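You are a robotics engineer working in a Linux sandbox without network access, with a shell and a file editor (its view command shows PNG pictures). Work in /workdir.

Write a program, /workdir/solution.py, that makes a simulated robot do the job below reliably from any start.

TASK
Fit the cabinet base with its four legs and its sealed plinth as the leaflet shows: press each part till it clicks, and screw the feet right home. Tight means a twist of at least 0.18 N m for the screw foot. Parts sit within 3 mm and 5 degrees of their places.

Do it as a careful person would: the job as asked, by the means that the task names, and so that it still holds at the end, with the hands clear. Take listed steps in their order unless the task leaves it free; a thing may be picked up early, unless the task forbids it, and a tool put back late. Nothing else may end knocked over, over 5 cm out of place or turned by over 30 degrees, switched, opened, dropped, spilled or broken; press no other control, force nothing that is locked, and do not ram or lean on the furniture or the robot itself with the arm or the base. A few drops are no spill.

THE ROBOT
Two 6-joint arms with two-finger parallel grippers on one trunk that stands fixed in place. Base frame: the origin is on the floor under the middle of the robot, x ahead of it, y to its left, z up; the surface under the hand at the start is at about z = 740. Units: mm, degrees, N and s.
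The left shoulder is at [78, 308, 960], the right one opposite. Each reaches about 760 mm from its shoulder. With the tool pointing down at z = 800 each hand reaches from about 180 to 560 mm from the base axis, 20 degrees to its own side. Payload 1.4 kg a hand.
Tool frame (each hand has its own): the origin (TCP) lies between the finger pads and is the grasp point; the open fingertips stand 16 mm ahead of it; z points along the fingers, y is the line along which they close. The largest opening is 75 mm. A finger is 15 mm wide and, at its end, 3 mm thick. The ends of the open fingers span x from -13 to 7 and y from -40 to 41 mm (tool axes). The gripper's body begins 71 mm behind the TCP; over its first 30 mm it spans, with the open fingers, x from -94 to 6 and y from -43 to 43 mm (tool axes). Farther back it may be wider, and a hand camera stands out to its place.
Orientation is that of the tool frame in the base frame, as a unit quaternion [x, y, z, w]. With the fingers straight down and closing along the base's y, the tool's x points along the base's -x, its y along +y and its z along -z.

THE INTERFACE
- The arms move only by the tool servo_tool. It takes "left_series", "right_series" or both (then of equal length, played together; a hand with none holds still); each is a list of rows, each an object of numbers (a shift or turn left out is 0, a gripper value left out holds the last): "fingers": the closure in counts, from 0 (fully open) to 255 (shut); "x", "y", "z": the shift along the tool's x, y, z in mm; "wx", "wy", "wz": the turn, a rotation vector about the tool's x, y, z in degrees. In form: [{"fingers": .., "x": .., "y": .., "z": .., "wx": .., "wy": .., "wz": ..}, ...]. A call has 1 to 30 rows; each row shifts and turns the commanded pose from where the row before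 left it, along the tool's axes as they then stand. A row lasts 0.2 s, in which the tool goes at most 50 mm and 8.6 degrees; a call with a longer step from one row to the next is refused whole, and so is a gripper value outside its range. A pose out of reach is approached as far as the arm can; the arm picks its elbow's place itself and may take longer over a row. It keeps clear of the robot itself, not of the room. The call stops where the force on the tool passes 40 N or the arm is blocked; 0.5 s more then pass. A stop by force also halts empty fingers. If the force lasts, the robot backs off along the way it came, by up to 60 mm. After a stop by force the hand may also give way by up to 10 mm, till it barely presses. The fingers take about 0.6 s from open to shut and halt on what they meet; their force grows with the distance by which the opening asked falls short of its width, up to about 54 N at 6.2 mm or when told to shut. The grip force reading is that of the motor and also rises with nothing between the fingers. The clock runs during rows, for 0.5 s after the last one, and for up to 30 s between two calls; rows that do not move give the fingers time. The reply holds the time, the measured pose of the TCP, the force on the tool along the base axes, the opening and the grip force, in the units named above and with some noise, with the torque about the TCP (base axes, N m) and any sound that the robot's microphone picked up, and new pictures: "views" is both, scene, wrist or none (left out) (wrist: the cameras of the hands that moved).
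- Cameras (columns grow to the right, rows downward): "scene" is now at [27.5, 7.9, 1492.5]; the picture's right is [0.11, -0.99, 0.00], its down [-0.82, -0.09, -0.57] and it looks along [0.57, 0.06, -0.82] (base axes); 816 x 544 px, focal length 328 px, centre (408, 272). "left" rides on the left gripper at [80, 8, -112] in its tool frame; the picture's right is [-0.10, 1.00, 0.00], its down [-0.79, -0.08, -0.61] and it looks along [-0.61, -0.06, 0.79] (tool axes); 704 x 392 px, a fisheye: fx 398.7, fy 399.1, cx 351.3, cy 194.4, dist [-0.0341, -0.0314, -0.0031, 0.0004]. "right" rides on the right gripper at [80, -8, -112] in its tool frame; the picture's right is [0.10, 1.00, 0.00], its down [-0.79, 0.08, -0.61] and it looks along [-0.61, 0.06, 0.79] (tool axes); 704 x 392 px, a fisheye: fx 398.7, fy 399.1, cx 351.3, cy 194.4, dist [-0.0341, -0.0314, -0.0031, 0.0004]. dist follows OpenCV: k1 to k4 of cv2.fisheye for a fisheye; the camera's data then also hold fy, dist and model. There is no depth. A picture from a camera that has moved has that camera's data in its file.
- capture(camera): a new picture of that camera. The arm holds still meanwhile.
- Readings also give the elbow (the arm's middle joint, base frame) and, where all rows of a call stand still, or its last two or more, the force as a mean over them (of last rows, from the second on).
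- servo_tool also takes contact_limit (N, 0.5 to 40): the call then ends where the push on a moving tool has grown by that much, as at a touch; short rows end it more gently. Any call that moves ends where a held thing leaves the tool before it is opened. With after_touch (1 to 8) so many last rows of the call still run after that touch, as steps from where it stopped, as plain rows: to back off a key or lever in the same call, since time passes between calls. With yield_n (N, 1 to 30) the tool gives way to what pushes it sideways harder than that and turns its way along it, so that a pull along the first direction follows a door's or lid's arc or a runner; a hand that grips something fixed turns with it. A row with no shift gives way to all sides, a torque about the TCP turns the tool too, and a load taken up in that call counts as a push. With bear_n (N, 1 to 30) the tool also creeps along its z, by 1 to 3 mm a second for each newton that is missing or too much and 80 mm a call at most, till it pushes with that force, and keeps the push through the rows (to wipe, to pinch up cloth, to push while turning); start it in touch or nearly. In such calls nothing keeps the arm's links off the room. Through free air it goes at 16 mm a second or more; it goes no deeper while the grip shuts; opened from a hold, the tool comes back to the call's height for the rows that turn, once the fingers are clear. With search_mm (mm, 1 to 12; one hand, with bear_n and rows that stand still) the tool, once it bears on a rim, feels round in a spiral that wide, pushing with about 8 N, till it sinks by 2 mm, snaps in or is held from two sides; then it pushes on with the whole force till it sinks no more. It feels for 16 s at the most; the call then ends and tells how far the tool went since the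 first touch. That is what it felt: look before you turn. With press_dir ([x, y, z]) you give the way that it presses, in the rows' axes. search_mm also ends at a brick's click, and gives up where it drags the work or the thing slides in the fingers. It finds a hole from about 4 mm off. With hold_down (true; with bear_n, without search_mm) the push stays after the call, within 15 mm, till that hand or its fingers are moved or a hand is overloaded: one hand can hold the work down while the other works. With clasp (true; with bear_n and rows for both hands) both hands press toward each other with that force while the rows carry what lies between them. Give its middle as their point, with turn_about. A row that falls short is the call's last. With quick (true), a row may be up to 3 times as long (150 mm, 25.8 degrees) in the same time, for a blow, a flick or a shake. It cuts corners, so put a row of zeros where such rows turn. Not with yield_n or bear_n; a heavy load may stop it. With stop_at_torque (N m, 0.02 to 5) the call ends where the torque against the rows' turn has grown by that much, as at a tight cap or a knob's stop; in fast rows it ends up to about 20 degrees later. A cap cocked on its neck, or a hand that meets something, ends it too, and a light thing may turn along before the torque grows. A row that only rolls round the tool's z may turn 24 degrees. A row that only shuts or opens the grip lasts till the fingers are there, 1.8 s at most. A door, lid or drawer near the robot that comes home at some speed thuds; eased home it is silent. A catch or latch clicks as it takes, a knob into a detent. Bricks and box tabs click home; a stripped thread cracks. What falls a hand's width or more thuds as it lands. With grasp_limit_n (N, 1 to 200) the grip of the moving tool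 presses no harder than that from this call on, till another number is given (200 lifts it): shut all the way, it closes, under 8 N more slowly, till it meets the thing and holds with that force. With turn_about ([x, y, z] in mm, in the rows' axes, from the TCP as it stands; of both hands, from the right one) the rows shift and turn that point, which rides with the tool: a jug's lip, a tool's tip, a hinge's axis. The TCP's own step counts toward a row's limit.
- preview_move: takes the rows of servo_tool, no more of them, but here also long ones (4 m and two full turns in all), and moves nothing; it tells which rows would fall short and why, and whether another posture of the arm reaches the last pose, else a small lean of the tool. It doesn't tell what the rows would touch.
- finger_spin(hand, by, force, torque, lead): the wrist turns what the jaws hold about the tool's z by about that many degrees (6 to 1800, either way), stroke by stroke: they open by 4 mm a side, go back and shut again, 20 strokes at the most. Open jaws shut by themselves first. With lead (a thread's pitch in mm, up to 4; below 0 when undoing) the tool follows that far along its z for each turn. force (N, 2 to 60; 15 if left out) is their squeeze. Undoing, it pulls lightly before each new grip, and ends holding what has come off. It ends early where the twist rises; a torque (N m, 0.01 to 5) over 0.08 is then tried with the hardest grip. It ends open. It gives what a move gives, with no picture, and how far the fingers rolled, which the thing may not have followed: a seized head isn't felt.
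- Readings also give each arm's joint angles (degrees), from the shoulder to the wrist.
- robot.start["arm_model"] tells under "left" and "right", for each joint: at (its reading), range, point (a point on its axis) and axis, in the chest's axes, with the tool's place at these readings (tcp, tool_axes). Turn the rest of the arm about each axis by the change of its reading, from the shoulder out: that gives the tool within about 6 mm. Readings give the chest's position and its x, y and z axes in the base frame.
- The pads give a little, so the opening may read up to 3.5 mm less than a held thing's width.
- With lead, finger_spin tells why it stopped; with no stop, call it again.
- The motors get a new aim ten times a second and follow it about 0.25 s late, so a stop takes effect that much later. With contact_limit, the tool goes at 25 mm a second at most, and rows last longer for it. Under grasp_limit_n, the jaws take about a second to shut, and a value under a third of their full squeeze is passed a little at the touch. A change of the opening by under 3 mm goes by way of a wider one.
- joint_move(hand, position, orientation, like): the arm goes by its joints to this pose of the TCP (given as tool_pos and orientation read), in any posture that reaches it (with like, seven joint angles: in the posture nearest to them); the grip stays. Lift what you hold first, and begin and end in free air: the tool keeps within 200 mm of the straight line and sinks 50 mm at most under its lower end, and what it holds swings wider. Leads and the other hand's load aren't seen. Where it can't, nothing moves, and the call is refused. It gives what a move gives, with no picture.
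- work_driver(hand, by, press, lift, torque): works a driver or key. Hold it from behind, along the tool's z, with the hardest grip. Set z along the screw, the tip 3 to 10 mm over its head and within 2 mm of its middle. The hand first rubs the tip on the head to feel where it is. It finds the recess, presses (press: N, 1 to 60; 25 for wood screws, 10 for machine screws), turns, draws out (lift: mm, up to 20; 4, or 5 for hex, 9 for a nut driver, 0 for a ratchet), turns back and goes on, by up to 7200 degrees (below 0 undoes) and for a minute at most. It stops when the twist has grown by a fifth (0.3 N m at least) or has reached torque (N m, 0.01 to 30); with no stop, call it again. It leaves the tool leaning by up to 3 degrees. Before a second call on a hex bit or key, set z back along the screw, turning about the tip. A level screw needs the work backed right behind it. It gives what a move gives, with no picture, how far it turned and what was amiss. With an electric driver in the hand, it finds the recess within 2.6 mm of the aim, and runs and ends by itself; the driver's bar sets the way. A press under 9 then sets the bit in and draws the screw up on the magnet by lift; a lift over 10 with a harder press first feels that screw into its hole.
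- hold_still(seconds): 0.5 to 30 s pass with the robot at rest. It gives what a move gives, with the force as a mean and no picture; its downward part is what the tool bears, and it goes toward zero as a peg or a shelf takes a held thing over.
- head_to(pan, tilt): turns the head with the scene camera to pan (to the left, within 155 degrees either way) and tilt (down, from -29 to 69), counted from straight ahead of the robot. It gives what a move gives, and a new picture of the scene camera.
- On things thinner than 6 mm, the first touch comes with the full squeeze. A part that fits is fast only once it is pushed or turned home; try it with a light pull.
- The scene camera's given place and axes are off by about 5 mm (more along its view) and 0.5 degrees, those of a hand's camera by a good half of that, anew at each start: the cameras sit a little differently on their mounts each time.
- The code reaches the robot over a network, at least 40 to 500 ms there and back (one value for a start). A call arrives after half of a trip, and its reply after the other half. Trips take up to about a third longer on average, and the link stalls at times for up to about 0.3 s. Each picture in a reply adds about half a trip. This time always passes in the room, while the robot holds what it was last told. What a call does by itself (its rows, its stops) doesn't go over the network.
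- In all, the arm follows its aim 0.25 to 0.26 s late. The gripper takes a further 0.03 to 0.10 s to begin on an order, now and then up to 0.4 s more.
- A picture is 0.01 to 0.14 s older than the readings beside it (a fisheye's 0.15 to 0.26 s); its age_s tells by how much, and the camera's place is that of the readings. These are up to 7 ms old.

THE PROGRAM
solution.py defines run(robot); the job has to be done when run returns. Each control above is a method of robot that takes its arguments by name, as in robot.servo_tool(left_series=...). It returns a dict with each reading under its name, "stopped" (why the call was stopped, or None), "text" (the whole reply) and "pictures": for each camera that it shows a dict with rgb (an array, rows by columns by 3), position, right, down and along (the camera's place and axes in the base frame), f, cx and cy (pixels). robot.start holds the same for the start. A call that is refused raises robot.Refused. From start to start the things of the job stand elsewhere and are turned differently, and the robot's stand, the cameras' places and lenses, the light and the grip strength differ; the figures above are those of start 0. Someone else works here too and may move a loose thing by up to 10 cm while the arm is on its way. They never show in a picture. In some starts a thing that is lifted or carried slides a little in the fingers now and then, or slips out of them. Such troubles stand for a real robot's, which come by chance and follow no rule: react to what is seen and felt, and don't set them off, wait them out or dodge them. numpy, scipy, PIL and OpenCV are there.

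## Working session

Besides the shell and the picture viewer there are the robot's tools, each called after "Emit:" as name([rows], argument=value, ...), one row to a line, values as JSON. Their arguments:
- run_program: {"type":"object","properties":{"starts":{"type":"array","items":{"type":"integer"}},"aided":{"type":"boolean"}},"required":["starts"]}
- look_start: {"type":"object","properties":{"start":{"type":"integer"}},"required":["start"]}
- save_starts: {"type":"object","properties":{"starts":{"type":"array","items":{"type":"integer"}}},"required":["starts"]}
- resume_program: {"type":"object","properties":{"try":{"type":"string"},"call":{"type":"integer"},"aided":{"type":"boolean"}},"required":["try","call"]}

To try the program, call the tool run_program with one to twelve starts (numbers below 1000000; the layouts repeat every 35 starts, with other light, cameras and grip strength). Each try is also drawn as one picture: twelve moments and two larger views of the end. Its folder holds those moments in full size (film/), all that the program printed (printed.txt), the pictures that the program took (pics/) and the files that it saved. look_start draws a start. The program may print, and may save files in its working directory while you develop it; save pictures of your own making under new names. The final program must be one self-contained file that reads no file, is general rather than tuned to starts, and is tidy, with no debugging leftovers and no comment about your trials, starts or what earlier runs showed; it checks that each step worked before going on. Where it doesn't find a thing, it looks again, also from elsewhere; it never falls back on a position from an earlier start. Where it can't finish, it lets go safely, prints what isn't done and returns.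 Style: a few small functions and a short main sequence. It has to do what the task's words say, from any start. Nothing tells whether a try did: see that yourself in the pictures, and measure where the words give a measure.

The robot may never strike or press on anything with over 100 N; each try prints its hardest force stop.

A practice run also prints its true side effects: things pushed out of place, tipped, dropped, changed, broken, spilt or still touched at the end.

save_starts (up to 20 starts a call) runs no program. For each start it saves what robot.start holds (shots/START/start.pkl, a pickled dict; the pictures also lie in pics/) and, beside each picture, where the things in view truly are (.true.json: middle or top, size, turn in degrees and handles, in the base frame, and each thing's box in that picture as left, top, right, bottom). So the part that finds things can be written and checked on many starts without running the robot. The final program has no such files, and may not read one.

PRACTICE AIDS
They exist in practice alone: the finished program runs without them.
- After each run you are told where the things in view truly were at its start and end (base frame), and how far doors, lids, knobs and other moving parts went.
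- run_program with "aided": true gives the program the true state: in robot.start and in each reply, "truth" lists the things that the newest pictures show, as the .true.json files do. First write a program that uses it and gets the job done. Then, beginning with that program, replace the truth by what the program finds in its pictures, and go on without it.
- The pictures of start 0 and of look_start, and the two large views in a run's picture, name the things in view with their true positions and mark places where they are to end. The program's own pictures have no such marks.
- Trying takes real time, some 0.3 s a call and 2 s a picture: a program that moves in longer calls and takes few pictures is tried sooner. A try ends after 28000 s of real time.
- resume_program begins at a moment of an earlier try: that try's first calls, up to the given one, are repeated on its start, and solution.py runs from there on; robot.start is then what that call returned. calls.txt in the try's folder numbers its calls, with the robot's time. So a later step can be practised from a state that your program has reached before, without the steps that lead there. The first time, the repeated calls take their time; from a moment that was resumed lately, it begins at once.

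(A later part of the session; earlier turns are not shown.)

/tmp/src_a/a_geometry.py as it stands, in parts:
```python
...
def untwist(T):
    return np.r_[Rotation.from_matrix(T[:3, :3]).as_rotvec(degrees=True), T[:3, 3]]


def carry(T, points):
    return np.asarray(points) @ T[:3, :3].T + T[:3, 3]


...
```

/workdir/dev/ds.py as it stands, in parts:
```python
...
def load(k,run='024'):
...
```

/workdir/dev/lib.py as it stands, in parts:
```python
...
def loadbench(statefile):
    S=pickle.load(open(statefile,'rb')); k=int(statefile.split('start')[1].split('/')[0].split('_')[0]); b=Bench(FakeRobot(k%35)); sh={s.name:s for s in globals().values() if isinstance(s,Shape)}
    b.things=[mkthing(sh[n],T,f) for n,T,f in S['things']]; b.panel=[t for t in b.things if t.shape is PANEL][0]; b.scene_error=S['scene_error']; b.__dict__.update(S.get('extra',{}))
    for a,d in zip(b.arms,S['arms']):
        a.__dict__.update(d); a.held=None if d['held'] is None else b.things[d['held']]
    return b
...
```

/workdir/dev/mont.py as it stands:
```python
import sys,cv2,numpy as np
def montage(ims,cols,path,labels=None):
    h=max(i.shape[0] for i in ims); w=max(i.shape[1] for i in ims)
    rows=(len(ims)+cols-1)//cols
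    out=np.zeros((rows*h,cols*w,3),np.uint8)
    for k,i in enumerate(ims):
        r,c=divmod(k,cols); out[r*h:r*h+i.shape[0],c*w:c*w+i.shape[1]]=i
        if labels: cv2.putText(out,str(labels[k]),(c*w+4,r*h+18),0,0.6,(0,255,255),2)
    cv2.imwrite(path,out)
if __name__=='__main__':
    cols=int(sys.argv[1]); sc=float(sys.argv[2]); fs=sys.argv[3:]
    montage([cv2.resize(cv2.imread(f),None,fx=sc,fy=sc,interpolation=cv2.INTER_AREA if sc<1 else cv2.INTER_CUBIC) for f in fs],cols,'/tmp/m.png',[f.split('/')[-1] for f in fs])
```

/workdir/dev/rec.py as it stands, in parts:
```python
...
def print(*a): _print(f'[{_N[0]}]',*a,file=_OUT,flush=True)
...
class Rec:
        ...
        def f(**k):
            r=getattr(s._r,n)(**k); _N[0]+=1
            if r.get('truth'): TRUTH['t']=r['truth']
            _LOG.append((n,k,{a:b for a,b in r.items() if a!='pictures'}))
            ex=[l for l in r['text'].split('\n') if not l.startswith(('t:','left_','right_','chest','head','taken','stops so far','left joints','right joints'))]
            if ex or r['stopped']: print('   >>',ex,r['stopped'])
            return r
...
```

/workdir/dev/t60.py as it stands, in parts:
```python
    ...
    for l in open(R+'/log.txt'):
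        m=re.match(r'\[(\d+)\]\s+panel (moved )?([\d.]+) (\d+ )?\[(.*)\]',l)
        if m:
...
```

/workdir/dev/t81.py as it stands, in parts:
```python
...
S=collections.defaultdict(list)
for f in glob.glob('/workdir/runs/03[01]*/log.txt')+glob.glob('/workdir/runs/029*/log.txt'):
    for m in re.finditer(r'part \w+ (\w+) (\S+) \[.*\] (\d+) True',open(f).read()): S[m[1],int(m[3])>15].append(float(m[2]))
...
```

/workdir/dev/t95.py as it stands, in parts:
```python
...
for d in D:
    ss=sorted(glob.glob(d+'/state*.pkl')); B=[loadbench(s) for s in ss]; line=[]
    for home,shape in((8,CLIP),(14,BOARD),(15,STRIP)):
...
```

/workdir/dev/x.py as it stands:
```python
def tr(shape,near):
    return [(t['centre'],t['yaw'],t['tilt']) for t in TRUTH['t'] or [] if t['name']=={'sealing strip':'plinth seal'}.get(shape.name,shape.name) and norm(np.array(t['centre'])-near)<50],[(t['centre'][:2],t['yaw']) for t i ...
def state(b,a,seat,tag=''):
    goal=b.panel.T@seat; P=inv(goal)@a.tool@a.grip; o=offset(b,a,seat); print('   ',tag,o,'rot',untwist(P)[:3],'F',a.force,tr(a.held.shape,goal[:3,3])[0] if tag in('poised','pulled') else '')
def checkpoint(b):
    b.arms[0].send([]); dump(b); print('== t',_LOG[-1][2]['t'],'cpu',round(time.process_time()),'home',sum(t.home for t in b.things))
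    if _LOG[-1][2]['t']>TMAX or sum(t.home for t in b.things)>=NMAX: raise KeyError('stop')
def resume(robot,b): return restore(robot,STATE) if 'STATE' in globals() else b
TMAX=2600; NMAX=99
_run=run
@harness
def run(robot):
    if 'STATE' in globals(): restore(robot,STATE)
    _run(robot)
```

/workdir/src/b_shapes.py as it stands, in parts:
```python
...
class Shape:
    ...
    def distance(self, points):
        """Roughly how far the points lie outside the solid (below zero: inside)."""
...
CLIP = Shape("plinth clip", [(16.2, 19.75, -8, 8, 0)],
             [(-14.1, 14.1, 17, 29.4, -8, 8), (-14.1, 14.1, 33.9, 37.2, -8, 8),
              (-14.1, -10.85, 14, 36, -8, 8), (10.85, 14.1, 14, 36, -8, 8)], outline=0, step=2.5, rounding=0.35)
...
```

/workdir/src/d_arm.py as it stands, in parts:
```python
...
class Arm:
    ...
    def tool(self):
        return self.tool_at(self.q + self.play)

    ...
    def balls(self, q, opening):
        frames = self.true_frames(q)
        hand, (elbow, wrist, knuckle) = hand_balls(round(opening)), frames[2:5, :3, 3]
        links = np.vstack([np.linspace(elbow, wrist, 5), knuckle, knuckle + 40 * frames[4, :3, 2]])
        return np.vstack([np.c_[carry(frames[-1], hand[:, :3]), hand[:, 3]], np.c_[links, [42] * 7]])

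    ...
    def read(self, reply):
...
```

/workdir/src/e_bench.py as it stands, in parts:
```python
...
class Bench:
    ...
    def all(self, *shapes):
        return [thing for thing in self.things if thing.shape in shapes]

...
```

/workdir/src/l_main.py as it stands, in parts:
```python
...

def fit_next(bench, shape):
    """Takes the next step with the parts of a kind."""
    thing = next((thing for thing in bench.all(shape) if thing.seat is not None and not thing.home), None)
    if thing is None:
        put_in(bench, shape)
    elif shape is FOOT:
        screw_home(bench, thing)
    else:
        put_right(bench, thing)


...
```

```bash
cd /workdir; cat dev/mk.sh; cat dev/rec.py | head -80; python3 - <<'E'
import pickle
L=pickle.load(open('runs/035_start124/log.pkl','rb'))
print(len(L[0]),len(L[1]))
for e in L[0][368:376]:
    print(str(e)[:1500]); print()
E
```

```text
#!/bin/bash
# mk.sh main.py [state.pkl]
cd /workdir; cat src/*.py dev/rec.py dev/x.py > solution.py
if [ -n "$2" ]; then python3 -c "
import pickle,base64
S=pickle.load(open('$2','rb')); S['arm_model']=pickle.load(open('shots/0/start.pkl','rb'))['arm_model']
print('import base64; STATE=pickle.loads(base64.b64decode(%r))'%base64.b64encode(pickle.dumps(S)))" >> solution.py; fi
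cat $1 >> solution.py; python3 -m py_compile solution.py
# ---- development harness
import pickle, sys, time, traceback
np.set_printoptions(precision=1,suppress=True,linewidth=200)
_LOG=[]; _VIEWS=[]; _OUT=open('log.txt','w'); _print=print
def print(*a): _print(f'[{_N[0]}]',*a,file=_OUT,flush=True)
_N=[0]; TRUTH={}
class Rec:
    def __init__(s,r): s._r=r; s.start=r.start; s.Refused=r.Refused; TRUTH['t']=r.start.get('truth')
    def __getattr__(s,n):
        def f(**k):
            r=getattr(s._r,n)(**k); _N[0]+=1
            if r.get('truth'): TRUTH['t']=r['truth']
            _LOG.append((n,k,{a:b for a,b in r.items() if a!='pictures'}))
            ex=[l for l in r['text'].split('\n') if not l.startswith(('t:','left_','right_','chest','head','taken','stops so far','left joints','right joints'))]
            if ex or r['stopped']: print('   >>',ex,r['stopped'])
            return r
        return f
_look=Arm.look
def _l(s,*a,**k):
    v=_look(s,*a,**k); _VIEWS.append(dict(n=_N[0],side=s.side,T=v.T,q=v.q,tool=v.tool,w=s.width,truth=TRUTH['t'])); v.n=_N[0]; return v
Arm.look=_l
def show(name,view,items,size=420,gamma=.6,pad=1.3,screens=()):
    px=[view.project(seen_edges(view,s,T,screens if k else ())[:,:3]) for k,(s,T) in enumerate(items)]
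    a=np.vstack([p for p,(s,T) in zip(px,items) if s is not PANEL or len(items)==1])
    if not len(a): a=np.array([[0,0],[700,390.]])
    c=(a.min(0)+a.max(0))/2; r=max(10,(a.max(0)-a.min(0)).max()/2*pad); k=size/2/r*(-1 if view.lens is not None else 1)
    M=np.array([[k,0,size/2-k*c[0]],[0,k,size/2-k*c[1]]])
    im=(view.rgb[...,::-1]/255)**gamma*255; im[view.free<.5,0]+=25
    im=np.ascontiguousarray(np.clip(cv2.warpAffine(np.float32(im),M,(size,size),flags=cv2.INTER_CUBIC),0,255).astype(np.uint8))
    for p,col in zip(px,[(0,0,255),(0,255,0),(255,255,0),(0,255,255)]*9):
        for u in p@M[:,:2].T+M[:,2]: cv2.circle(im,tuple(int(x*8) for x in u),7,col,-1,cv2.LINE_AA,3)
    cv2.imwrite(f'd{_N[0]:04d}_{name}.jpg',im)
def dump(bench,name='state'):
    pickle.dump(dict(n=_N[0],things=[(t.shape.name,t.T,(t.seat,t.home)) for t in bench.things],scene_error=bench.scene_error,extra=dict(table=bench.table,bare=bench.bare),
        arms=[{**{k:getattr(a,k) for k in('errors','mount','aim','lean','play','grip')},'held':bench.things.index(a.held) if a.held in bench.things else None} for a in bench.arms]),open(f'{name}{_N[0]:04d}.pkl','wb'))
def restore(robot,S):
    from numpy import array
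    robot.start.setdefault('arm_model',S['arm_model']); robot.start['pictures']={h:dict(rgb=np.zeros((9,9,3)),f=1,cx=0,cy=0,position=[0,0,0],along=[0,0,1.],down=[0,1.,0]) for h in('left','right')}
    b=Bench(robot); sh={s.name:s for s in globals().values() if isinstance(s,Shape)}
    b.things=[mkthing(sh[n],T,f) for n,T,f in S['things']]; b.panel=[t for t in b.things if t.shape is PANEL][0]; b.scene_error=S['scene_error']; b.__dict__.update(S.get('extra',{}))
    for a,d in zip(b.arms,S['arms']):
        a.__dict__.update(d); a.held=None if d['held'] is None else b.things[d['held']]
    _N[0]=S['n']; return b
def harness(main):
    def run(robot):
        t0=time.time(); c0=time.process_time()
        try: main(Rec(robot))
        except Exception: print(traceback.format_exc()); _print('EXC',traceback.format_exc()[-300:])
        print('real',time.time()-t0,'cpu',time.process_time()-c0,'pics',len(_VIEWS))
        pickle.dump((_LOG,_VIEWS),open('log.pkl','wb'))
    return run
def true_things(truth):
    sh={s.name:s for s in (SOCKET,TUBE,FOOT,CLIP,BOARD)}; out=[]
    for t in truth:
        if t['name'] in sh:
            T=shift(t['centre'])@turn(Z*t['yaw'])@shift({'plinth clip':-8.5*Y,'plinth board':5*Y}.get(t['name'],0*Y)); out.append(Thing(sh[t['name']],T))
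    return out
def mkthing(s,T,f):
    if not isinstance(f,tuple): f=(np.eye(4) if s is PANEL else None,False)
    return Thing(s,T,f[0] if f[0] is None or s is PANEL else min(SEATS[s],key=lambda x:apart(x,f[0])),f[1])
510 125
('servo_tool', {'left_series': [{'x': 0.0}]}, {'stopped': None, 'text': "t: 764.5\nleft_tool_pos: [130.6, 559.3, 981.1]\nleft_orientation: [-0.604, 0.791, 0.059, 0.077]\nleft_force: [-0.1, -1.3, -1.4]\nleft_mean force: [0.12, -1.98, -1.12]\nleft_torque: [0.05, -0.01, 0.02]\nleft_grip_width: 75.0\nleft_grasp_force: 0.1\nleft_joint angles: [-74.8, -1.4, 0.0, 104.8, 65.5, 90.0, 0.0]\nleft_elbow: [63.9, 312.9, 1223.9]\nright_tool_pos: [127.4, -559.9, 973.0]\nright_orientation: [0.607, 0.79, -0.048, 0.073]\nright_force: [0.5, -1.2, -0.6]\nright_mean force: [0.27, -0.82, -0.16]\nright_torque: [0.01, 0.04, -0.01]\nright_grip_width: 57.6\nright_grasp_force: 0.1\nright_joint angles: [-75.9, -0.4, 0.0, 105.7, 64.7, 89.2, -0.7]\nright_elbow: [64.0, -317.2, 1224.1]\nleft joints allow a turn about the tool's z of: [120.0, -120.0]\nchest position: [0.0, 0.0, 960.1]\nchest axes: [[1.0, 0.0, 0.0], [0.0, 1.0, 0.0], [0.0, 0.0, 1.0]]\nhead pan, tilt: [-0.7, 61.5]", 't': 764.5, 'left_tool_pos': [130.6, 559.3, 981.1], 'left_orientation': [-0.604, 0.791, 0.059, 0.077], 'left_force': [-0.1, -1.3, -1.4], 'left_mean force': [0.12, -1.98, -1.12], 'left_torque': [0.05, -0.01, 0.02], 'left_grip_width': 75.0, 'left_grasp_force': 0.1, 'left_joint angles': [-74.8, -1.4, 0.0, 104.8, 65.5, 90.0, 0.0], 'left_elbow': [63.9, 312.9, 1223.9], 'right_tool_pos': [127.4, -559.9, 973.0], 'right_orientation': [0.607, 0.79, -0.048, 0.073], 'right_force': [0.5, -1.2, -0.6], 'right_mean force': [0.27, -0.82, -0.16], 'rig

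('servo_tool', {'left_series': [{'wx': 0.4963356158658591, 'wy': 0.8393177333372878, 'wz': 3.3132465895655563, 'x': -2.724532459869579, 'y': -10.481757879201718, 'z': 5.79821833560311, 'fingers': 0}, {'wx': 0.2958083612249073, 'wy': -0.154190601410603, 'wz': 2.989924223470579, 'x': -4.287550950214154, 'y': -7.669458562647058, 'z': 2.7815068534780494}, {'wx': 0.428670427152654, 'wy': 0.3715745335484032, 'wz': 4.066568870534344, 'x': -3.5424575538197587, 'y': -10.603692935010073, 'z': 3.4187293140768134}, {'wx': 0.5745325972220621, 'wy': 0.4850520929500716, 'wz': 5.54323663144454, 'x': -5.242705317008699, 'y': -14.608666634332565, 'z': 4.757093108521985}, {'wx': 0.7336987610193791, 'wy': 0.6002215598306192, 'wz': 7.257441829495476, 'x': -7.64121143408272, 'y': -19.359373759152106, 'z': 6.397819152449756}, {'wx': 0.4403348221562308, 'wy': 0.34838490960845175, 'wz': 4.512914758493902, 'x': -5.423384278649166, 'y': -12.179306211324274, 'z': 4.11289019898436}, {'wx': 0.4403348221562309, 'wy': 0.34838490960845175, 'wz': 4.512914758493902, 'x': -6.3887907400917125, 'y': -11.682027607286894, 'z': 4.168698414842186}, {'wx': 0.49547978348121574, 'wy': 0.3807632493041162, 'wz': 5.329116087183158, 'x': -7.449316906196657, 'y': -14.499461441021367, 'z': 5.047850645972574}, {'wx': 0.49547978348121574, 'wy': 0.3807632493041162, 'wz': 5.329116087183156, 'x': -8.795472327232728, 'y': -13.699461124832053, 'z': 5.115851055568078}, {'wx': 0.5232764724549129, 'wy': 0.39577260490060506, 'wz': 5.988

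('capture', {'camera': 'left'}, {'stopped': None, 'text': 'taken', 'taken': '', 'truth': [{'name': 'cabinet base panel', 'centre': [389.0, 13.0, 749.0], 'size': [320.0, 280.0, 18.0], 'yaw': -93.0, 'tilt': 0, 'foot_top_z': [740.0, 758.0]}, {'name': 'plinth clip', 'centre': [449.0, 241.0, 773.0], 'size': [40.0, 57.0, 16.0], 'yaw': 110.0, 'tilt': 0, 'foot_top_z': [765.0, 781.0]}, {'name': 'plinth clip', 'centre': [437.0, -104.0, 794.0], 'size': [40.0, 57.0, 16.0], 'yaw': -93.0, 'tilt': 0, 'foot_top_z': [786.0, 802.0]}, {'name': 'plinth board', 'centre': [453.0, -456.0, 792.0], 'size': [320.0, 26.0, 92.0], 'yaw': 160.0, 'tilt': 0, 'foot_top_z': [746.0, 838.0]}, {'name': 'leg socket', 'centre': [295.0, 133.0, 765.0], 'size': [56.0, 56.0, 35.0], 'yaw': 159.0, 'tilt': 0, 'foot_top_z': [747.0, 782.0]}, {'name': 'leg tube', 'centre': [440.0, 126.0, 803.0], 'size': [38.0, 38.0, 78.0], 'yaw': -149.0, 'tilt': 0, 'foot_top_z': [764.0, 842.0]}, {'name': 'screw foot', 'centre': [614.0, 330.0, 759.0], 'size': [52.0, 52.0, 38.0], 'yaw': 129.0, 'tilt': 0, 'foot_top_z': [740.0, 778.0]}, {'name': 'leg socket', 'centre': [429.0, -104.0, 765.0], 'size': [56.0, 56.0, 35.0], 'yaw': -99.0, 'tilt': 0, 'foot_top_z': [747.0, 782.0]}, {'name': 'leg tube', 'centre': [284.0, -97.0, 803.0], 'size': [38.0, 38.0, 78.0], 'yaw': -92.0, 'tilt': 0, 'foot_top_z': [764.0, 842.0]}, {'name': 'screw foot', 'centre': [403.0, -303.0, 762.0], 'size': [52.0, 52.0, 38.0], 'yaw': -89.0, 'tilt': 0, 'foot_top_z': [743.0, 781.

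('servo_tool', {'left_series': [{'wx': 0.955298689236904, 'wy': 0.47827564817574364, 'wz': -0.61549249342419, 'x': 3.4187768961012637, 'y': -5.240311391123271, 'z': 11.470445927004107, 'fingers': 0}, {'wx': 0.022837843223190317, 'wy': 0.052780881528967656, 'wz': -0.39811934699374263, 'x': -0.5557384906377649, 'y': -0.8302207693685091, 'z': 6.786941226261206}, {'wx': 0.02261628543959173, 'wy': 0.0528309335481381, 'wz': -0.01666664974784815, 'x': -0.557045927118935, 'y': -0.5385099826484065, 'z': 6.786927156052002}, {'wx': 0.02257259208814357, 'wy': 0.0528062440024769, 'wz': -0.016670483405121814, 'x': -0.5629077732276357, 'y': -0.5360700037008996, 'z': 6.786903004777287}, {'wx': 0.02253090875890484, 'wy': 0.05278246753601444, 'wz': -0.016674348896828093, 'x': -0.5687587258554458, 'y': -0.5336479390701356, 'z': 6.7868682166043754}, {'wx': 0.022491254084039368, 'wy': 0.052759636019258684, 'wz': -0.01667824248813827, 'x': -0.5745979985548502, 'y': -0.5312447203176589, 'z': 6.786822143249424}, {'x': 0.0}]}, {'stopped': None, 'text': "t: 773.6\nleft_tool_pos: [449.2, 238.2, 790.6]\nleft_orientation: [0.592, 0.806, -0.008, -0.026]\nleft_force: [-0.1, 0.9, 2.6]\nleft_torque: [-0.24, 0.03, -0.06]\nleft_grip_width: 75.0\nleft_grasp_force: 0.1\nleft_joint angles: [14.5, 44.7, 0.0, 87.1, 51.2, 90.2, -58.0]\nleft_elbow: [258.9, 248.0, 1147.9]\nright_tool_pos: [127.3, -559.7, 973.0]\nright_orientation: [0.607, 0.79, -0.048, 0.073]\nright_force: [0.7, -1.1, 1.0]\nright_torque: [0.01, 0.06, 

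('servo_tool', {'left_series': [{'wx': 0.08740131900417707, 'wy': 0.026451415692634508, 'wz': 0.19980095476583343, 'x': 0.821612220734238, 'y': 0.6435427352422494, 'z': 1.9138033096511435}, {'wx': -0.0699576247852943, 'wy': -0.04296327443187246, 'wz': 0.2939600512082782, 'x': 1.3122523827610735, 'y': 1.243005062908935, 'z': 1.7298258767943935}, {'wx': -0.0702623963624609, 'wy': -0.042408261248852046, 'wz': -0.03159161089995011, 'x': 1.3247667257220712, 'y': 0.9798427716457923, 'z': 1.7303296663917536}, {'wx': -0.07040550621965846, 'wy': -0.04211619516111042, 'wz': -0.1385334166093148, 'x': 1.330819155129575, 'y': 0.892001428784738, 'z': 1.7309248551625842}, {'wx': -0.07167913712010687, 'wy': -0.04061274116435672, 'wz': -0.11089892674067436, 'x': 1.1619094314989695, 'y': 0.8075007218970427, 'z': 1.72795785672497}, {'x': 0.0}]}, {'stopped': None, 'text': "t: 775.4\nleft_tool_pos: [450.8, 239.5, 788.0]\nleft_orientation: [0.593, 0.805, -0.015, -0.018]\nleft_force: [1.0, -0.7, 5.3]\nleft_torque: [-0.49, 0.1, -0.02]\nleft_grip_width: 75.0\nleft_grasp_force: 0.0\nleft_joint angles: [13.9, 44.7, 0.0, 87.4, 50.4, 89.2, -58.9]\nleft_elbow: [259.9, 249.9, 1148.1]\nright_tool_pos: [127.3, -559.7, 973.0]\nright_orientation: [0.607, 0.79, -0.048, 0.073]\nright_force: [0.9, -0.5, 0.2]\nright_torque: [0.02, 0.04, -0.04]\nright_grip_width: 57.6\nright_grasp_force: 0.0\nright_joint angles: [-75.9, -0.5, 0.0, 105.8, 64.7, 89.1, -0.7]\nright_elbow: [64.0, -317.2, 1224.1]\nleft joints allow a tu

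('servo_tool', {'left_series': [{'x': 0.0}]}, {'stopped': None, 'text': "t: 776.2\nleft_tool_pos: [450.8, 239.5, 788.0]\nleft_orientation: [0.593, 0.805, -0.015, -0.019]\nleft_force: [0.7, -0.4, 6.1]\nleft_mean force: [0.98, -0.47, 5.67]\nleft_torque: [-0.54, 0.04, -0.03]\nleft_grip_width: 75.0\nleft_grasp_force: 0.0\nleft_joint angles: [13.9, 44.7, 0.0, 87.4, 50.4, 89.2, -58.9]\nleft_elbow: [259.9, 249.9, 1148.1]\nright_tool_pos: [127.3, -559.7, 973.0]\nright_orientation: [0.607, 0.79, -0.048, 0.073]\nright_force: [1.4, 0.1, -0.1]\nright_mean force: [0.47, -0.53, 0.36]\nright_torque: [0.02, -0.01, -0.04]\nright_grip_width: 57.6\nright_grasp_force: 0.1\nright_joint angles: [-75.9, -0.5, 0.0, 105.8, 64.7, 89.1, -0.7]\nright_elbow: [64.0, -317.2, 1224.1]\nleft joints allow a turn about the tool's z of: [50.0, -180.0]\nchest position: [-0.1, 0.0, 960.1]\nchest axes: [[1.0, 0.0, 0.0001], [0.0, 1.0, 0.0], [-0.0001, 0.0, 1.0]]\nhead pan, tilt: [-0.7, 61.5]", 't': 776.2, 'left_tool_pos': [450.8, 239.5, 788.0], 'left_orientation': [0.593, 0.805, -0.015, -0.019], 'left_force': [0.7, -0.4, 6.1], 'left_mean force': [0.98, -0.47, 5.67], 'left_torque': [-0.54, 0.04, -0.03], 'left_grip_width': 75.0, 'left_grasp_force': 0.0, 'left_joint angles': [13.9, 44.7, 0.0, 87.4, 50.4, 89.2, -58.9], 'left_elbow': [259.9, 249.9, 1148.1], 'right_tool_pos': [127.3, -559.7, 973.0], 'right_orientation': [0.607, 0.79, -0.048, 0.073], 'right_force': [1.4, 0.1, -0.1], 'right_mean force': [0.47, -0.53, 0.36], 

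('servo_tool', {'left_series': [{'wx': -0.13310747158714084, 'wy': -0.5834548733509514, 'wz': -0.017122037146577826, 'x': -2.8111745556951604, 'y': 0.41927791274378023, 'z': -4.464238592303786}, {'wx': -0.1303003507162175, 'wy': -0.5840642709634651, 'wz': -0.01390325643872978, 'x': -2.8320346756046604, 'y': 0.3654860017689998, 'z': -4.468211297075072}, {'x': 0.0}]}, {'stopped': None, 'text': "t: 777.4\nleft_tool_pos: [450.6, 238.0, 787.9]\nleft_orientation: [0.594, 0.804, -0.017, -0.018]\nleft_force: [-1.3, 0.5, 1.4]\nleft_torque: [-0.21, 0.02, 0.0]\nleft_grip_width: 75.0\nleft_grasp_force: 0.0\nleft_joint angles: [14.1, 44.7, 0.0, 87.4, 50.5, 89.0, -58.9]\nleft_elbow: [259.9, 249.9, 1148.1]\nright_tool_pos: [127.2, -559.7, 973.0]\nright_orientation: [0.607, 0.79, -0.048, 0.073]\nright_force: [0.9, -1.1, -0.2]\nright_torque: [-0.01, 0.02, -0.08]\nright_grip_width: 57.6\nright_grasp_force: 0.0\nright_joint angles: [-75.9, -0.5, 0.0, 105.8, 64.7, 89.1, -0.7]\nright_elbow: [64.0, -317.2, 1224.1]\nleft joints allow a turn about the tool's z of: [50.0, -180.0]\nchest position: [0.0, 0.0, 960.1]\nchest axes: [[1.0, 0.0, 0.0], [0.0, 1.0, 0.0], [0.0, 0.0, 1.0]]\nhead pan, tilt: [-0.7, 61.5]", 't': 777.4, 'left_tool_pos': [450.6, 238.0, 787.9], 'left_orientation': [0.594, 0.804, -0.017, -0.018], 'left_force': [-1.3, 0.5, 1.4], 'left_torque': [-0.21, 0.02, 0.0], 'left_grip_width': 75.0, 'left_grasp_force': 0.0, 'left_joint angles': [14.1, 44.7, 0.0, 87.4, 50.5, 89.0, -58.9], 'left_elbo

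('servo_tool', {'left_series': [{'x': 0.0, 'fingers': 0}, {'x': 0.0}]}, {'stopped': None, 'text': "t: 778.4\nleft_tool_pos: [450.7, 238.0, 787.9]\nleft_orientation: [0.594, 0.804, -0.017, -0.018]\nleft_force: [-1.5, 0.4, 1.3]\nleft_mean force: [-1.28, 0.61, 0.86]\nleft_torque: [-0.17, 0.05, 0.04]\nleft_grip_width: 75.0\nleft_grasp_force: 0.1\nleft_joint angles: [14.1, 44.7, 0.0, 87.4, 50.5, 89.0, -58.9]\nleft_elbow: [259.9, 249.9, 1148.1]\nright_tool_pos: [127.2, -559.7, 973.0]\nright_orientation: [0.607, 0.79, -0.048, 0.073]\nright_force: [0.3, -1.2, 0.4]\nright_mean force: [0.36, -0.52, 0.6]\nright_torque: [0.01, 0.01, -0.02]\nright_grip_width: 57.6\nright_grasp_force: 0.1\nright_joint angles: [-75.9, -0.5, 0.0, 105.8, 64.7, 89.1, -0.7]\nright_elbow: [64.0, -317.2, 1224.1]\nleft joints allow a turn about the tool's z of: [50.0, -180.0]\nchest position: [0.0, 0.0, 960.1]\nchest axes: [[1.0, 0.0, 0.0], [0.0, 1.0, 0.0], [0.0, 0.0, 1.0]]\nhead pan, tilt: [-0.7, 61.5]", 't': 778.4, 'left_tool_pos': [450.7, 238.0, 787.9], 'left_orientation': [0.594, 0.804, -0.017, -0.018], 'left_force': [-1.5, 0.4, 1.3], 'left_mean force': [-1.28, 0.61, 0.86], 'left_torque': [-0.17, 0.05, 0.04], 'left_grip_width': 75.0, 'left_grasp_force': 0.1, 'left_joint angles': [14.1, 44.7, 0.0, 87.4, 50.5, 89.0, -58.9], 'left_elbow': [259.9, 249.9, 1148.1], 'right_tool_pos': [127.2, -559.7, 973.0], 'right_orientation': [0.607, 0.79, -0.048, 0.073], 'right_force': [0.3, -1.2, 0.4], 'right_mean force': [0.36, 
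```

```bash
cd /workdir/dev; cat lib.py | head -40; cat dry.py; cat x.py; ls ../runs/035_start124/*.pkl; cat ../src/b_shapes.py
```

```text
import glob,sys,pickle,json,os
os.environ['OMP_NUM_THREADS']='1'; os.environ['OPENBLAS_NUM_THREADS']='1'
sys.path.insert(0,'/workdir/dev')
for _f in sorted(glob.glob('/workdir/src/*.py')): exec(compile(open(_f).read(),_f,'exec'))
from mont import montage
np.set_printoptions(precision=2,suppress=True,linewidth=200)
def loadpic(f):
    d=json.load(open(f[:-4]+'.json')); d['rgb']=cv2.imread(f)[...,::-1]; return View(d)
def draw(view,items,size=300,gamma=.6,pad=1.25,flip=True,screens=()):
    px=[view.project(seen_edges(view,s,T,screens)[:,:3]) for s,T in items]
    a=np.vstack(px)
    if not len(a): a=np.array([[0,0],[700,390.]])
    c=(a.min(0)+a.max(0))/2; r=max(10,(a.max(0)-a.min(0)).max()/2*pad); k=size/2/r*(-1 if flip and view.lens is not None else 1)
    M=np.array([[k,0,size/2-k*c[0]],[0,k,size/2-k*c[1]]])
    im=(view.rgb[...,::-1]/255)**gamma*255; im[view.free<.5,0]+=40
    im=np.ascontiguousarray(np.clip(cv2.warpAffine(np.float32(im),M,(size,size),flags=cv2.INTER_CUBIC),0,255).astype(np.uint8))
    for p,col in zip(px,[(0,0,255),(0,255,0),(255,255,0),(0,255,255)]*9):
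        for u in p@M[:,:2].T+M[:,2]: cv2.circle(im,tuple(int(x*8) for x in u),7,col,-1,cv2.LINE_AA,3)
    return im
class FakeRobot:
    def __init__(s,k): s.start=pickle.load(open(f'/workdir/shots/{k}/start.pkl','rb'))
def runviews(R):
    L,V=pickle.load(open(R+'/log.pkl','rb'))
    fs=sorted([f for f in glob.glob(R+'/pics/*.png') if 'scene' not in f and not os.path.basename(f).startswith('000')],key=lambda f:int(os.path.basename(f).split('_')[0]))
    fs=fs[-len(V):]
    for f,v in zip(fs,V): v['f']=f
    return L,V
def getview(v,arm=None):
    w=loadpic(v['f']); w.q=v['q']; w.n=v['n']
    if arm: arm.register(w,v['w'])
    return w
def replay(R,side):
    """yield (call no, aim, q, reply) by integrating rows"""
    k=int(R.split('start')[1].split('_')[0]); L,V=pickle.load(open(R+'/log.pkl','rb')); a=Arm(FakeRobot(k%35),side); T=a.frames(a.q)[-1]
    for i,(n,kk,r) in enumerate(L):
        if n=='servo_tool' and side+'_series' in kk:
            for row in kk[side+'_series']: T=T@twist([row.get(c,0) for c in ('wx','wy','wz','x','y','z')])
            a.read(r); yield i+1,a.joints_for(T),a.q.copy(),r,a
def loadbench(statefile):
    S=pickle.load(open(statefile,'rb')); k=int(statefile.split('start')[1].split('/')[0].split('_')[0]); b=Bench(FakeRobot(k%35)); sh={s.name:s for s in globals().values() if isinstance(s,Shape)}
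from ds import *
import traceback
sh={s.name:s for s in list(globals().values()) if isinstance(s,Shape)}
k=int(sys.argv[1]); b,sc,C,V=load(k); b.things=[mkthing(sh[n],T,False) for n,T in pickle.load(open(f'/tmp/things{k}.pkl','rb'))]; b.panel=b.all(PANEL)[0]
for t in b.all(*COLOURS): t.T=resting(b,t).T
class R(FakeRobot):
    class Refused(Exception): pass
    n=0; rows=0
    def servo_tool(s,**kk):
        side='left' if 'left_series' in kk else 'right'; m=s.m[side]; a=b.arms[side=='right']; T=m.frames(m.q)[-1]; s.n+=1; s.rows+=len(kk[side+'_series'])
        for row in kk[side+'_series']:
            T=T@twist([row.get(c,0) for c in ('wx','wy','wz','x','y','z')])
            if 'fingers' in row: m.width=max(75*(1-row['fingers']/255),s.w if row['fingers']==255 else 0)
        q=m.joints_for(T); m.q=a.aim.copy() if q is None else q; j=np.zeros(7); q=m.q-a.lean; j[JOINTS]=q*m.signs+UPRIGHT
        st=[f.name for f in traceback.extract_stack()]
        return {side+'_joint angles':j,side+'_tool_pos':m.frames(q)[-1,:3,3],side+'_grip_width':m.width,side+'_force':[0,0,0],side+'_torque':[0,0,.9*('wind' in st and CHANCE.random()<.3 and any(t.turned>1250 and not t.home for t in b.things))],'text':'snap'*('push' in st and a.held.shape not in(CLIP,BOARD)),'stopped':'x' if CHANCE.random()<.006 else None}
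r=R(k); r.m={s:Arm(r,s) for s in('left','right')}; b.robot=r
for a in b.arms: r.m[a.side].errors[1]=-SAG; a.robot=r; a.q=r.m[a.side].q.copy(); a.aim=a.q.copy()
def look(a): v=copy(V[1]); v.free=np.ones_like(v.free); v.q=a.q; return a.register(v,a.width)
Arm.look=look; lib.fit=lambda v,s,T,*a,**k: Fit(T,.8,99,np.eye(6)); lib.likeliest=lambda v,s,T,*a,**k:[(-abs(untwist(inv(b.panel.T)@T)[2]),T)]
th=lib.take_hold
def take(b,a,t,g):
    r.w=g.width
    try: th(b,a,t,g)
    except Setback: print(a.width,untwist(inv(t.T@g.T)@a.tool),a.aim-a.q,r.m[a.side].q-a.aim); raise
lib.take_hold=take; ALL=list(b.things)
def stock(b,s): b.things=list(ALL)
lib.take_stock=stock; lib.tr=lib.state=lib.checkpoint=lambda *a:0; lib.resume=lambda r,x:b; lib.PATIENCE=int(sys.argv[2]); lib.traceback=traceback
tt=lib.thread_takes; lib.thread_takes=lambda *a: tt(*a) or True
lib.print=lambda *a: str(a[0]).startswith((' ','pick','choose','plan')) or print(*a)
of=lib.offset; lib.offset=lambda *a: of(*a)*[.1,.1,1]; lib.best_fit=lambda f: list(f)[-1]
run(r); print(r.n,'calls',r.rows*.2+r.n*.8,'s')
def tr(shape,near):
    return [(t['centre'],t['yaw'],t['tilt']) for t in TRUTH['t'] or [] if t['name']=={'sealing strip':'plinth seal'}.get(shape.name,shape.name) and norm(np.array(t['centre'])-near)<50],[(t['centre'][:2],t['yaw']) for t in TRUTH['t'] or [] if 'panel' in t['name']]
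def state(b,a,seat,tag=''):
    goal=b.panel.T@seat; P=inv(goal)@a.tool@a.grip; o=offset(b,a,seat); print('   ',tag,o,'rot',untwist(P)[:3],'F',a.force,tr(a.held.shape,goal[:3,3])[0] if tag in('poised','pulled') else '')
def checkpoint(b):
    b.arms[0].send([]); dump(b); print('== t',_LOG[-1][2]['t'],'cpu',round(time.process_time()),'home',sum(t.home for t in b.things))
    if _LOG[-1][2]['t']>TMAX or sum(t.home for t in b.things)>=NMAX: raise KeyError('stop')
def resume(robot,b): return restore(robot,STATE) if 'STATE' in globals() else b
TMAX=2600; NMAX=99
_run=run
@harness
def run(robot):
    if 'STATE' in globals(): restore(robot,STATE)
    _run(robot)
../runs/035_start124/log.pkl
../runs/035_start124/state0092.pkl
../runs/035_start124/state0115.pkl
../runs/035_start124/state0141.pkl
../runs/035_start124/state0167.pkl
../runs/035_start124/state0228.pkl
../runs/035_start124/state0256.pkl
../runs/035_start124/state0278.pkl
../runs/035_start124/state0300.pkl
../runs/035_start124/state0324.pkl
../runs/035_start124/state0351.pkl
../runs/035_start124/state0369.pkl
../runs/035_start124/state0388.pkl
../runs/035_start124/state0407.pkl
../runs/035_start124/state0426.pkl
../runs/035_start124/state0445.pkl
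../runs/035_start124/state0472.pkl
../runs/035_start124/state0499.pkl
# ---------------------------------------------------------------- solid models
# An edge sample is a row of point, tangent, outward direction and polarity
# (+1: brighter outside, -1: darker outside, 0: either).

def line_edge(a, b, outward, step, polarity=0):
    a, b = np.array(a, float), np.array(b, float)
    n = max(1, round(norm(b - a) / step))
    points = a + np.outer((np.arange(n) + 0.5) / n, b - a)
    return np.c_[points, np.tile(np.r_[unit(b - a), unit(np.array(outward)), polarity], (n, 1))]


def circle_edge(centre, radius, outward, upward, step, polarity=0):
    angles = np.linspace(0, 2 * np.pi, max(12, round(2 * np.pi * radius / step)), endpoint=False)
    radial = np.c_[np.cos(angles), np.sin(angles), 0 * angles]
    return np.c_[centre + radius * radial, np.cross(Z, radial),
                 unit(outward * radial + upward * Z), 0 * angles + polarity]


def polygon_edge(corners, step, polarity):
    corners = np.array(corners, float)
    return np.vstack([line_edge(a, b, (a + b) / 2 - corners.mean(0), step, polarity)
                      for a, b in zip(corners, np.roll(corners, 1, 0))])


def box_edges(box, step):
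    limits = np.reshape(box, (3, 2))
    middle, half = limits.mean(1), np.diff(limits)[:, 0] / 2
    edges = []
    for out in map(np.array, product((-1, 0, 1), repeat=3)):
        if abs(out).sum() == 2:
            at, along = middle + half * out, half * (out == 0)
            edges.append(line_edge(at - along, at + along, out, max(step, norm(along) / 18)))
    return np.vstack(edges)


class Shape:
    """A solid of rings (r0, r1, z0, z1, bevel of the top rim) about z and boxes (x0, x1, y0, y1, z0, z1)."""

    def __init__(self, name, rings=(), boxes=(), outline=1, step=3.0, rounding=0.0, marks=None, weight=0.3):
        self.name, self.rings, self.boxes = name, rings, boxes
        self.outline, self.step, self.marks, self.weight = outline, step, marks, weight
        pieces = [(box_edges(box, step), rounding) for box in boxes]
        for r0, r1, *ends, bevel in rings:
            pieces += [(circle_edge(z * Z, r, out, up, step), rounding + bevel * (out + up == 2))
                       for r, out in ((r0, -1), (r1, 1)) if r for z, up in zip(ends, (-1, 1))]
        rims = self.true_edges(np.vstack([np.c_[edge, [radius] * len(edge)] for edge, radius in pieces]))
        self.rims, self.points, self.rounding = rims[:, :10], rims[:, :3], rims[:, 10:]
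        self.bottom, self.top = self.points[:, 2].min(), self.points[:, 2].max()
        self.radius = norm(self.points, axis=1).max()

    def true_edges(self, edges):
        """Drops the seams between pieces, and makes creases sharp and point into the open."""
        out, side = edges[:, 6:9], np.cross(edges[:, 3:6], edges[:, 6:9])
        ways = np.array([out, side, -side])
        free = self.distance(edges[:, :3] + 0.3 * ways) > 0
        edges[:, 6:9] = (ways * free[..., None]).sum(0)
        edges[:, 10] *= free.all(0)
        return edges[free.sum(0) % 2 == 1]

    def distance(self, points):
        """Roughly how far the points lie outside the solid (below zero: inside)."""
        x, y, z = np.moveaxis(points, -1, 0)
        r, most = np.hypot(x, y), np.maximum.reduce
        parts = [most([(r0 or -99) - r, r - r1, z0 - z, z - z1]) for r0, r1, z0, z1, _ in self.rings]
        parts += [most([x0 - x, x - x1, y0 - y, y - y1, z0 - z, z - z1])
                  for x0, x1, y0, y1, z0, z1 in self.boxes]
        return np.minimum.reduce(parts)

    def blocks(self, starts, directions, reach=75.0, step=2.0):
        lengths = np.arange(1, reach, step, dtype=np.float32)[:, None, None]
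        return self.distance(np.float32(starts) + lengths * np.float32(directions)).min(0) < 0

    def edges(self, eye):
        """The edge samples that can be seen from a point."""
        if self.marks is not None:
            return self.marks
        edges = [np.c_[self.rims, self.rounding]]
        for (_, r, z0, z1, bevel), side in product(self.rings, (-1, 1)):
            if norm(eye[:2]) > r + 1:
                angle = np.arctan2(eye[1], eye[0]) + side * np.arccos(r / norm(eye[:2]))
                out = np.array([np.cos(angle), np.sin(angle), 0])
                flank = line_edge(r * out + z0 * Z, r * out + (z1 - bevel) * Z, out, self.step)
                edges.append(np.c_[flank, np.zeros(len(flank))])
        edges = np.vstack(edges)
        edges = edges[~self.blocks(edges[:, :3] + 0.4 * edges[:, 6:9], unit(eye - edges[:, :3]))]
        out, radius, sight = edges[:, 6:9], edges[:, 10:], unit(eye - edges[:, :3])
        normal = unit(np.cross(edges[:, 3:6], sight))
        share = (normal * out).sum(1, keepdims=True)
        normal, contour = normal * np.sign(share), abs(share[:, 0]) > 0.7
        edges[:, 9] = self.outline * (contour & ~self.blocks(edges[:, :3] + normal, -sight))
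        edges[:, :3] += radius * (np.where(contour[:, None], normal, out) - 1.41 * out)
        apart_from_contours = (sight @ sight[contour].T).max(1, initial=0) < np.cos(0.011)
        return edges[contour | apart_from_contours & (radius[:, 0] < 1.1), :10]


def knurled(shape, lobes, depth):
    """Makes a shape's widest rims wavy."""
    radii = norm(shape.points[:, :2], axis=1)
    for edge in (shape.rims[k] for k in np.flatnonzero(radii > radii.max() - 0.1)):
        radial, phase = unit(edge[:3] * [1, 1, 0]), lobes * np.arctan2(edge[1], edge[0])
        edge[:3] += depth * np.cos(phase) * radial
        edge[3:6] -= depth * lobes / radii.max() * np.sin(phase) * radial
    return shape


def rectangle(x, y0, y1):
    return [(-x, y0, 0), (x, y0, 0), (x, y1, 0), (-x, y1, 0)]


# The panel's frame lies on its top face, with y towards the blue (plinth) edge.
HOLES = [np.array([x, y, 0.0]) for y in (45, -100) for x in (-115, 115)]
PANEL = Shape("base panel", boxes=[(-160, 160, -140, 140, -18, 0)], marks=np.vstack(
    [polygon_edge(rectangle(160, -140, 140), 7, -1), polygon_edge(rectangle(150, 115, 133), 7, 1)]
    + [circle_edge(hole, 7.4, 1, 0, 3, 1) for hole in HOLES]))
SOCKET = Shape("leg socket", [(0, 7, -17.5, -6.5, 0), (0, 27.75, -6.5, -4.1, 0), (14.1, 19.4, -4.2, 16.5, 1.7)], step=2)
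TUBE = Shape("leg tube", [(0, 13.75, -38.6, -21.2, 0), (0, 18.85, -21.3, -17.1, 0), (10.05, 15.87, -17.2, 38.3, 1.3)],
             outline=0, step=2)
FOOT = knurled(Shape("screw foot", [(0, 5, -19, -17.4, 0), (0, 9.2, -17.4, 4.4, 0), (0, 25.3, 4.4, 19, 0)],
                     step=2, rounding=1), 16, 0.4)
CLIP = Shape("plinth clip", [(16.2, 19.75, -8, 8, 0)],
             [(-14.1, 14.1, 17, 29.4, -8, 8), (-14.1, 14.1, 33.9, 37.2, -8, 8),
              (-14.1, -10.85, 14, 36, -8, 8), (10.85, 14.1, 14, 36, -8, 8)], outline=0, step=2.5, rounding=0.35)
BOARD = Shape("plinth board", outline=0, step=2.5, weight=3, boxes=[(-160, 160, -8, 8, -46, 46)] + [
    (x - half, x + half, *rest) for x in (-115, 115) for half, *rest in
    [(13, -9.5, -8, 2, 34), (10, -15, -9, 2, 9), (10, -18, -15, -15, 9)]])
STRIP = Shape("sealing strip", outline=0, step=1.5, boxes=[(-162, 162, -10, 10, -8, 2.2), (-160, 160, -0.6, 0.6, 2, 7.4)])
TRAY = Shape("tray", boxes=[(-160, 160, -80, 80, -25, 0)], outline=0, step=10)
LEAFLET = Shape("leaflet", boxes=[(-215, 215, -3, 40, 0, 320)], step=40)
STAND = Shape("robot's stand", boxes=[(-200, 175, -405, 405, 780, 870)], step=40)
BODY = Shape("robot's body", step=40, boxes=[(-70, 70, -70, 70, 865, 1500)] + [
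    (-20, 130, y - 70, y + 70, 865, 1040) for y in (-300, 300)])


@dataclass(eq=False)
class Thing:
    shape: Shape
    T: np.ndarray
    seat: np.ndarray = None   # once it has been put in: the pose in the panel's frame at which it is home
    home: bool = False
    clicks: int = 0           # more than 0 once it has been heard to snap in
    turned: int = 0           # how far a foot has been screwed in
    misses: int = 0           # how often it was not found where it should be
    tried: tuple = ()         # the arms and grips with which it was taken to its seat

    @property
    def at(self):
        return self.T[:3, 3]
```

```bash
cd /workdir/dev; cat > t100.py <<'E'
from lib import *
R='/workdir/runs/035_start124'
b=loadbench(R+'/state0369.pkl'); L,V=pickle.load(open(R+'/log.pkl','rb')); a=b.arms[0]
clip=[t for t in b.all(CLIP) if t.seat is None][0]
print(a.errors)
for n in (371,372):
    a.read(L[n][2]); B=a.balls(a.q,75); print(a.tool[:3,3], untwist(a.tool)[:3])
    for t in b.things:
        if t is clip: continue
        d=t.shape.distance(carry(inv(t.T),B[:,:3]))-B[:,3]
        if d.min()<25: i=d.argmin(); print('  ',t.shape.name,t.at,round(d.min(),1),B[i],carry(inv(a.tool),B[i,:3]))
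print([(t['name'],t['centre']) for t in L[370][2]['truth']])
E
python3 t100.py
```

```text
[[-0.01 -0.56  0.87 -3.05 -0.58 -2.03]
 [ 0.    0.01 -0.04 -0.26 -0.13  0.  ]
 [ 0.09 -0.89 -0.   -7.58  0.91  0.86]
 [ 0.1  -0.01 -0.02 -0.07  0.01  0.16]]
[449.24 234.22 791.24] [-103.96 -146.84    0.19]
   tray [396.72 271.63 765.  ] 10.4 [485.17 254.21 775.44   0.  ] [ 6.92 40.57 15.7 ]
   leg tube [444.07 121.63 802.48] 13.0 [445.68 134.23 853.77   0.  ] [-93.13 -36.73 -62.42]
[450.94 235.6  788.87] [103.99 146.09  -1.41]
   tray [396.72 271.63 765.  ] 7.8 [487.01 255.11 772.82   0.  ] [ 6.92 40.57 15.67]
   leg tube [444.07 121.63 802.48] 12.2 [449.71 157.36 872.84  20.  ] [-75.09 -27.28 -82.42]
[('cabinet base panel', [389.0, 13.0, 749.0]), ('plinth clip', [449.0, 241.0, 773.0]), ('plinth clip', [437.0, -104.0, 794.0]), ('plinth board', [453.0, -456.0, 792.0]), ('leg socket', [295.0, 133.0, 765.0]), ('leg tube', [440.0, 126.0, 803.0]), ('screw foot', [614.0, 330.0, 759.0]), ('leg socket', [429.0, -104.0, 765.0]), ('leg tube', [284.0, -97.0, 803.0]), ('screw foot', [403.0, -303.0, 762.0]), ('leg socket', [440.0, 126.0, 765.0]), ('leg tube', [295.0, 133.0, 803.0]), ('screw foot', [599.0, 235.0, 759.0]), ('leg socket', [284.0, -97.0, 765.0]), ('leg tube', [429.0, -104.0, 803.0]), ('screw foot', [644.0, -287.0, 759.0])]
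```

```bash
cd /workdir/dev; cat > t101.py <<'E'
from lib import *
import re
for R in sorted(glob.glob('/workdir/runs/035_start*')):
    if not os.path.isdir(R): continue
    txt=open(R+'/log.txt').read().split('\n')
    L=None
    for i,l in enumerate(txt):
        if "'take_hold']" in l:
            n=int(re.match(r'\[(\d+)\]',l).group(1))
            if L is None: L,V=pickle.load(open(R+'/log.pkl','rb'))
            st=[f for f in sorted(glob.glob(R+'/state*.pkl')) if int(f[-8:-4])<n][-1]
            b=loadbench(st); side='left' if 'left_series' in L[n-1][1] else 'right'; a=b.arms[side=='right']
            print(R[-12:],n,l.split('fit_next')[1])
            for k in range(i-3,i-1): print('    ',re.sub(' +',' ',txt[k])[:150])
            for m in range(n-3,n):
                if side+'_force' in L[m][2]:
                    a.read(L[m][2]); print('      ',m+1,a.tool[:3,3],a.force,a.torque,a.width)
            tr=[e[2]['truth'] for e in L[n:] if e[2].get('truth')][0]
            print('      then',[(t['name'],t['centre'],t['tilt']) for t in tr if norm(np.array(t['centre'])-a.tool[:3,3])<110 and 'panel' not in t['name']])
            if '124' in R: break
E
python3 t101.py
```

```text
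035_start112 102 ', 'put_in', 'pick_up', 'take_hold']
     [95] pick leg socket left [570.3 368.9 759.5] 2 0.68 [-1.1 0.9 -0. 1.2 -0.6 -0.7]
     [102] grip 49.3 [-0.1 0.7 -0.1 4.3 -0.6 2.2]
       100 [566.22 364.85 772.99] [ 2.5  0.9 -0.2] [-0.03 -0.02  0.  ] 58.0
       101 [565.51 364.74 773.05] [-0.03  0.38 -0.13] [-0.02 -0.02 -0.01] 49.3
       102 [565.52 364.75 773.13] [-0.24  0.09 -0.03] [0.   0.02 0.01] 49.3
      then [('leg socket', [586.0, 363.0, 759.0], 18), ('leg socket', [488.0, 336.0, 757.0], 0)]
035_start112 414 ', 'put_in', 'pick_up', 'take_hold']
     [406] plan screw foot left [-115. 45.] pitch 40 [-5.8 0. 19.9] 51
     [409] pick screw foot left [707.9 204.6 758.6] 1 0.84 [-0.2 0.3 -0.6 6. -0.3 0.9]
       412 [708.47 201.26 786.22] [ 4.7  0.6 -0.5] [ 0.03  0.   -0.03] 70.7
       413 [702.5  201.33 762.99] [-2.3  0.1  0.4] [-0.03  0.02  0.01] 70.7
       414 [707.03 199.64 786.87] [-4.7  0.8 -0.1] [ 0.   -0.02 -0.02] 70.7
      then [('screw foot', [671.0, 118.0, 759.0], 0), ('screw foot', [716.0, 197.0, 759.0], 0)]
035_start115 171 ', 'put_in', 'regrip', 'fetch', 'pick_up', 'take_hold']
     [164] fetch 0.5 4 right [ -3.2 -139. 1.2 12. 0. 17.8] 26.55576719348261
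     [169] pick leg socket right [ 195.9 -215.7 758.2] 15 0.56 [-2.2 1.3 0. -1.3 -0.6 0.3]
       170 [ 198.94 -214.84  787.73] [ 0.  -0.8  1.5] [0.02 0.07 0.02] 58.0
       171 [ 199.7  -213.99  783.25] [ 0.1 -0.6  5.1] [-0.09 -0.11  0.  ] 58.0
      then [('leg tube', [237.0, -277.0, 786.0], 0), ('leg socket', [201.0, -216.0, 758.0], 16)]
035_start115 206 ', 'put_in', 'regrip', 'fetch', 'pick_up', 'take_hold']
     [201] fetch 0.5 1 right [ -8.4 -140.5 3.1 12.7 0. 16.5] 25.342933052401634
     [204] pick leg socket right [ 194.5 -216. 758.2] 15 0.58 [ 2.7 0.8 -0. 0. -1.8 0.2]
       205 [ 199.96 -216.22  785.35] [0.9 0.2 1.9] [-0.06 -0.04 -0.02] 58.0
       206 [ 200.28 -215.94  784.93] [-1.4  0.3  5.2] [-0.06 -0.08 -0.03] 58.0
      then [('leg tube', [237.0, -277.0, 786.0], 0), ('leg socket', [201.0, -216.0, 758.0], 16)]
035_start119 362 ', 'put_in', 'pick_up', 'take_hold']
     [358] pick plinth clip right [ 417.8 -396.4 773. ] 0 0.75 [ 0.1 0.1 0.5 -0.9 1.3 -0.6]
     [362] grip 0.0 [-0. 0.4 -0.3 1.1 -0.8 1.5]
       360 [ 419.06 -394.85  783.19] [-0.2  0.1  0.9] [ 0.03  0.01 -0.05] 59.0
       361 [ 418.73 -394.68  782.39] [-2.12  1.14  0.96] [0.02 0.03 0.  ] 0.0
       362 [ 418.73 -394.68  782.39] [-1.62  0.7   0.38] [-0.01  0.   -0.04] 0.0
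      then [('plinth clip', [386.0, -354.0, 773.0], 0), ('plinth board', [409.0, -502.0, 792.0], 0)]
035_start120 658 ', 'put_in', 'pick_up', 'take_hold']
     [650] plan screw foot left [-115. -100.] pitch 0 [-0. 0. 22.] 51
     [653] pick screw foot left [510.9 259.6 763.6] 1 0.78 [-0.8 3.5 -7.4 -0.8 -0.1 -0.1]
       656 [507.64 259.48 783.96] [ 0.5  0.3 -0.9] [0.06 0.02 0.05] 70.8
       657 [513.18 254.89 783.81] [ 2.2  0.3 -0.2] [-0.01  0.01  0.  ] 70.8
       658 [514.23 258.12 789.03] [ 1.5  0.  -0.5] [-0.02 -0.01  0.01] 70.8
      then [('screw foot', [515.0, 265.0, 762.0], 0)]
035_start120 827 ', 'put_in', 'pick_up', 'take_hold']
     [823] pick sealing strip left [377.1 473.5 760.5] 0 0.39 [-0. 0. -0.3 0.3 -4.5 0. ]
     [827] grip 0.6 [-0. -0.1 -0. -0.6 0.3 0.5]
       825 [337.85 487.16 772.42] [-0.9  0.2  0.9] [ 0.03  0.06 -0.02] 39.9
       826 [338.81 487.58 772.34] [0.26 0.8  1.27] [ 0.    0.03 -0.01] 0.6
       827 [338.81 487.58 772.34] [-0.46  1.04  2.32] [-0.03 -0.03  0.03] 0.6
      then []
035_start124 373 ', 'put_in', 'pick_up', 'take_hold']
     [369] plan plinth clip left [-115. 45.] pitch 0 [ 0. 8.7 11.5] 57
     [371] pick plinth clip left [460.4 241.2 773.1] 0 0.84 [ 0.1 0. 0.2 0. 1.3 -1.2]
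       372 [449.24 234.22 791.24] [-0.1  0.9  2.6] [-0.24  0.03 -0.06] 75.0
       373 [450.94 235.6  788.87] [ 1.  -0.7  5.3] [-0.49  0.1  -0.02] 75.0
      then [('plinth clip', [449.0, 241.0, 773.0], 0)]
035_start126 665 ', 'put_in', 'pick_up', 'take_hold']
     [658] plan screw foot left [-115. -100.] pitch 30 [-4.5 0. 20.8] 51
     [661] pick screw foot left [565.6 172.2 757.7] 50 0.77 [ 0.4 0.2 8. -0. -0.8 0.2]
       663 [560.64 158.28 779.92] [-1.1  1.2  3.4] [-0.11  0.15  0.03] 70.8
       664 [561.63 160.82 779.3 ] [-2.1  0.3  3.4] [-0.05  0.06  0.04] 70.8
       665 [560.37 158.59 779.1 ] [ 1.  -0.5  5.4] [-0.19  0.16 -0.02] 70.8
      then [('screw foot', [564.0, 173.0, 758.0], 51)]
035_start126 689 ', 'put_in', 'pick_up', 'take_hold']
     [681] plan screw foot left [-115. -100.] pitch 30 [-4.5 0. 20.8] 51
     [684] pick screw foot left [565.5 172.3 757.7] 50 0.75 [ 0.8 0.1 8.3 -0.2 -0.8 -0. ]
       687 [560.97 158.82 777.6 ] [ 2.  -1.1  2.9] [-0.01  0.12  0.03] 70.8
       688 [561.18 157.82 776.87] [-0.1 -0.2  2.9] [-0.07  0.11  0.02] 70.6
       689 [561.24 158.32 776.43] [-0.2  0.8  4. ] [-0.05  0.12  0.06] 70.6
      then [('screw foot', [564.0, 173.0, 758.0], 51)]
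```

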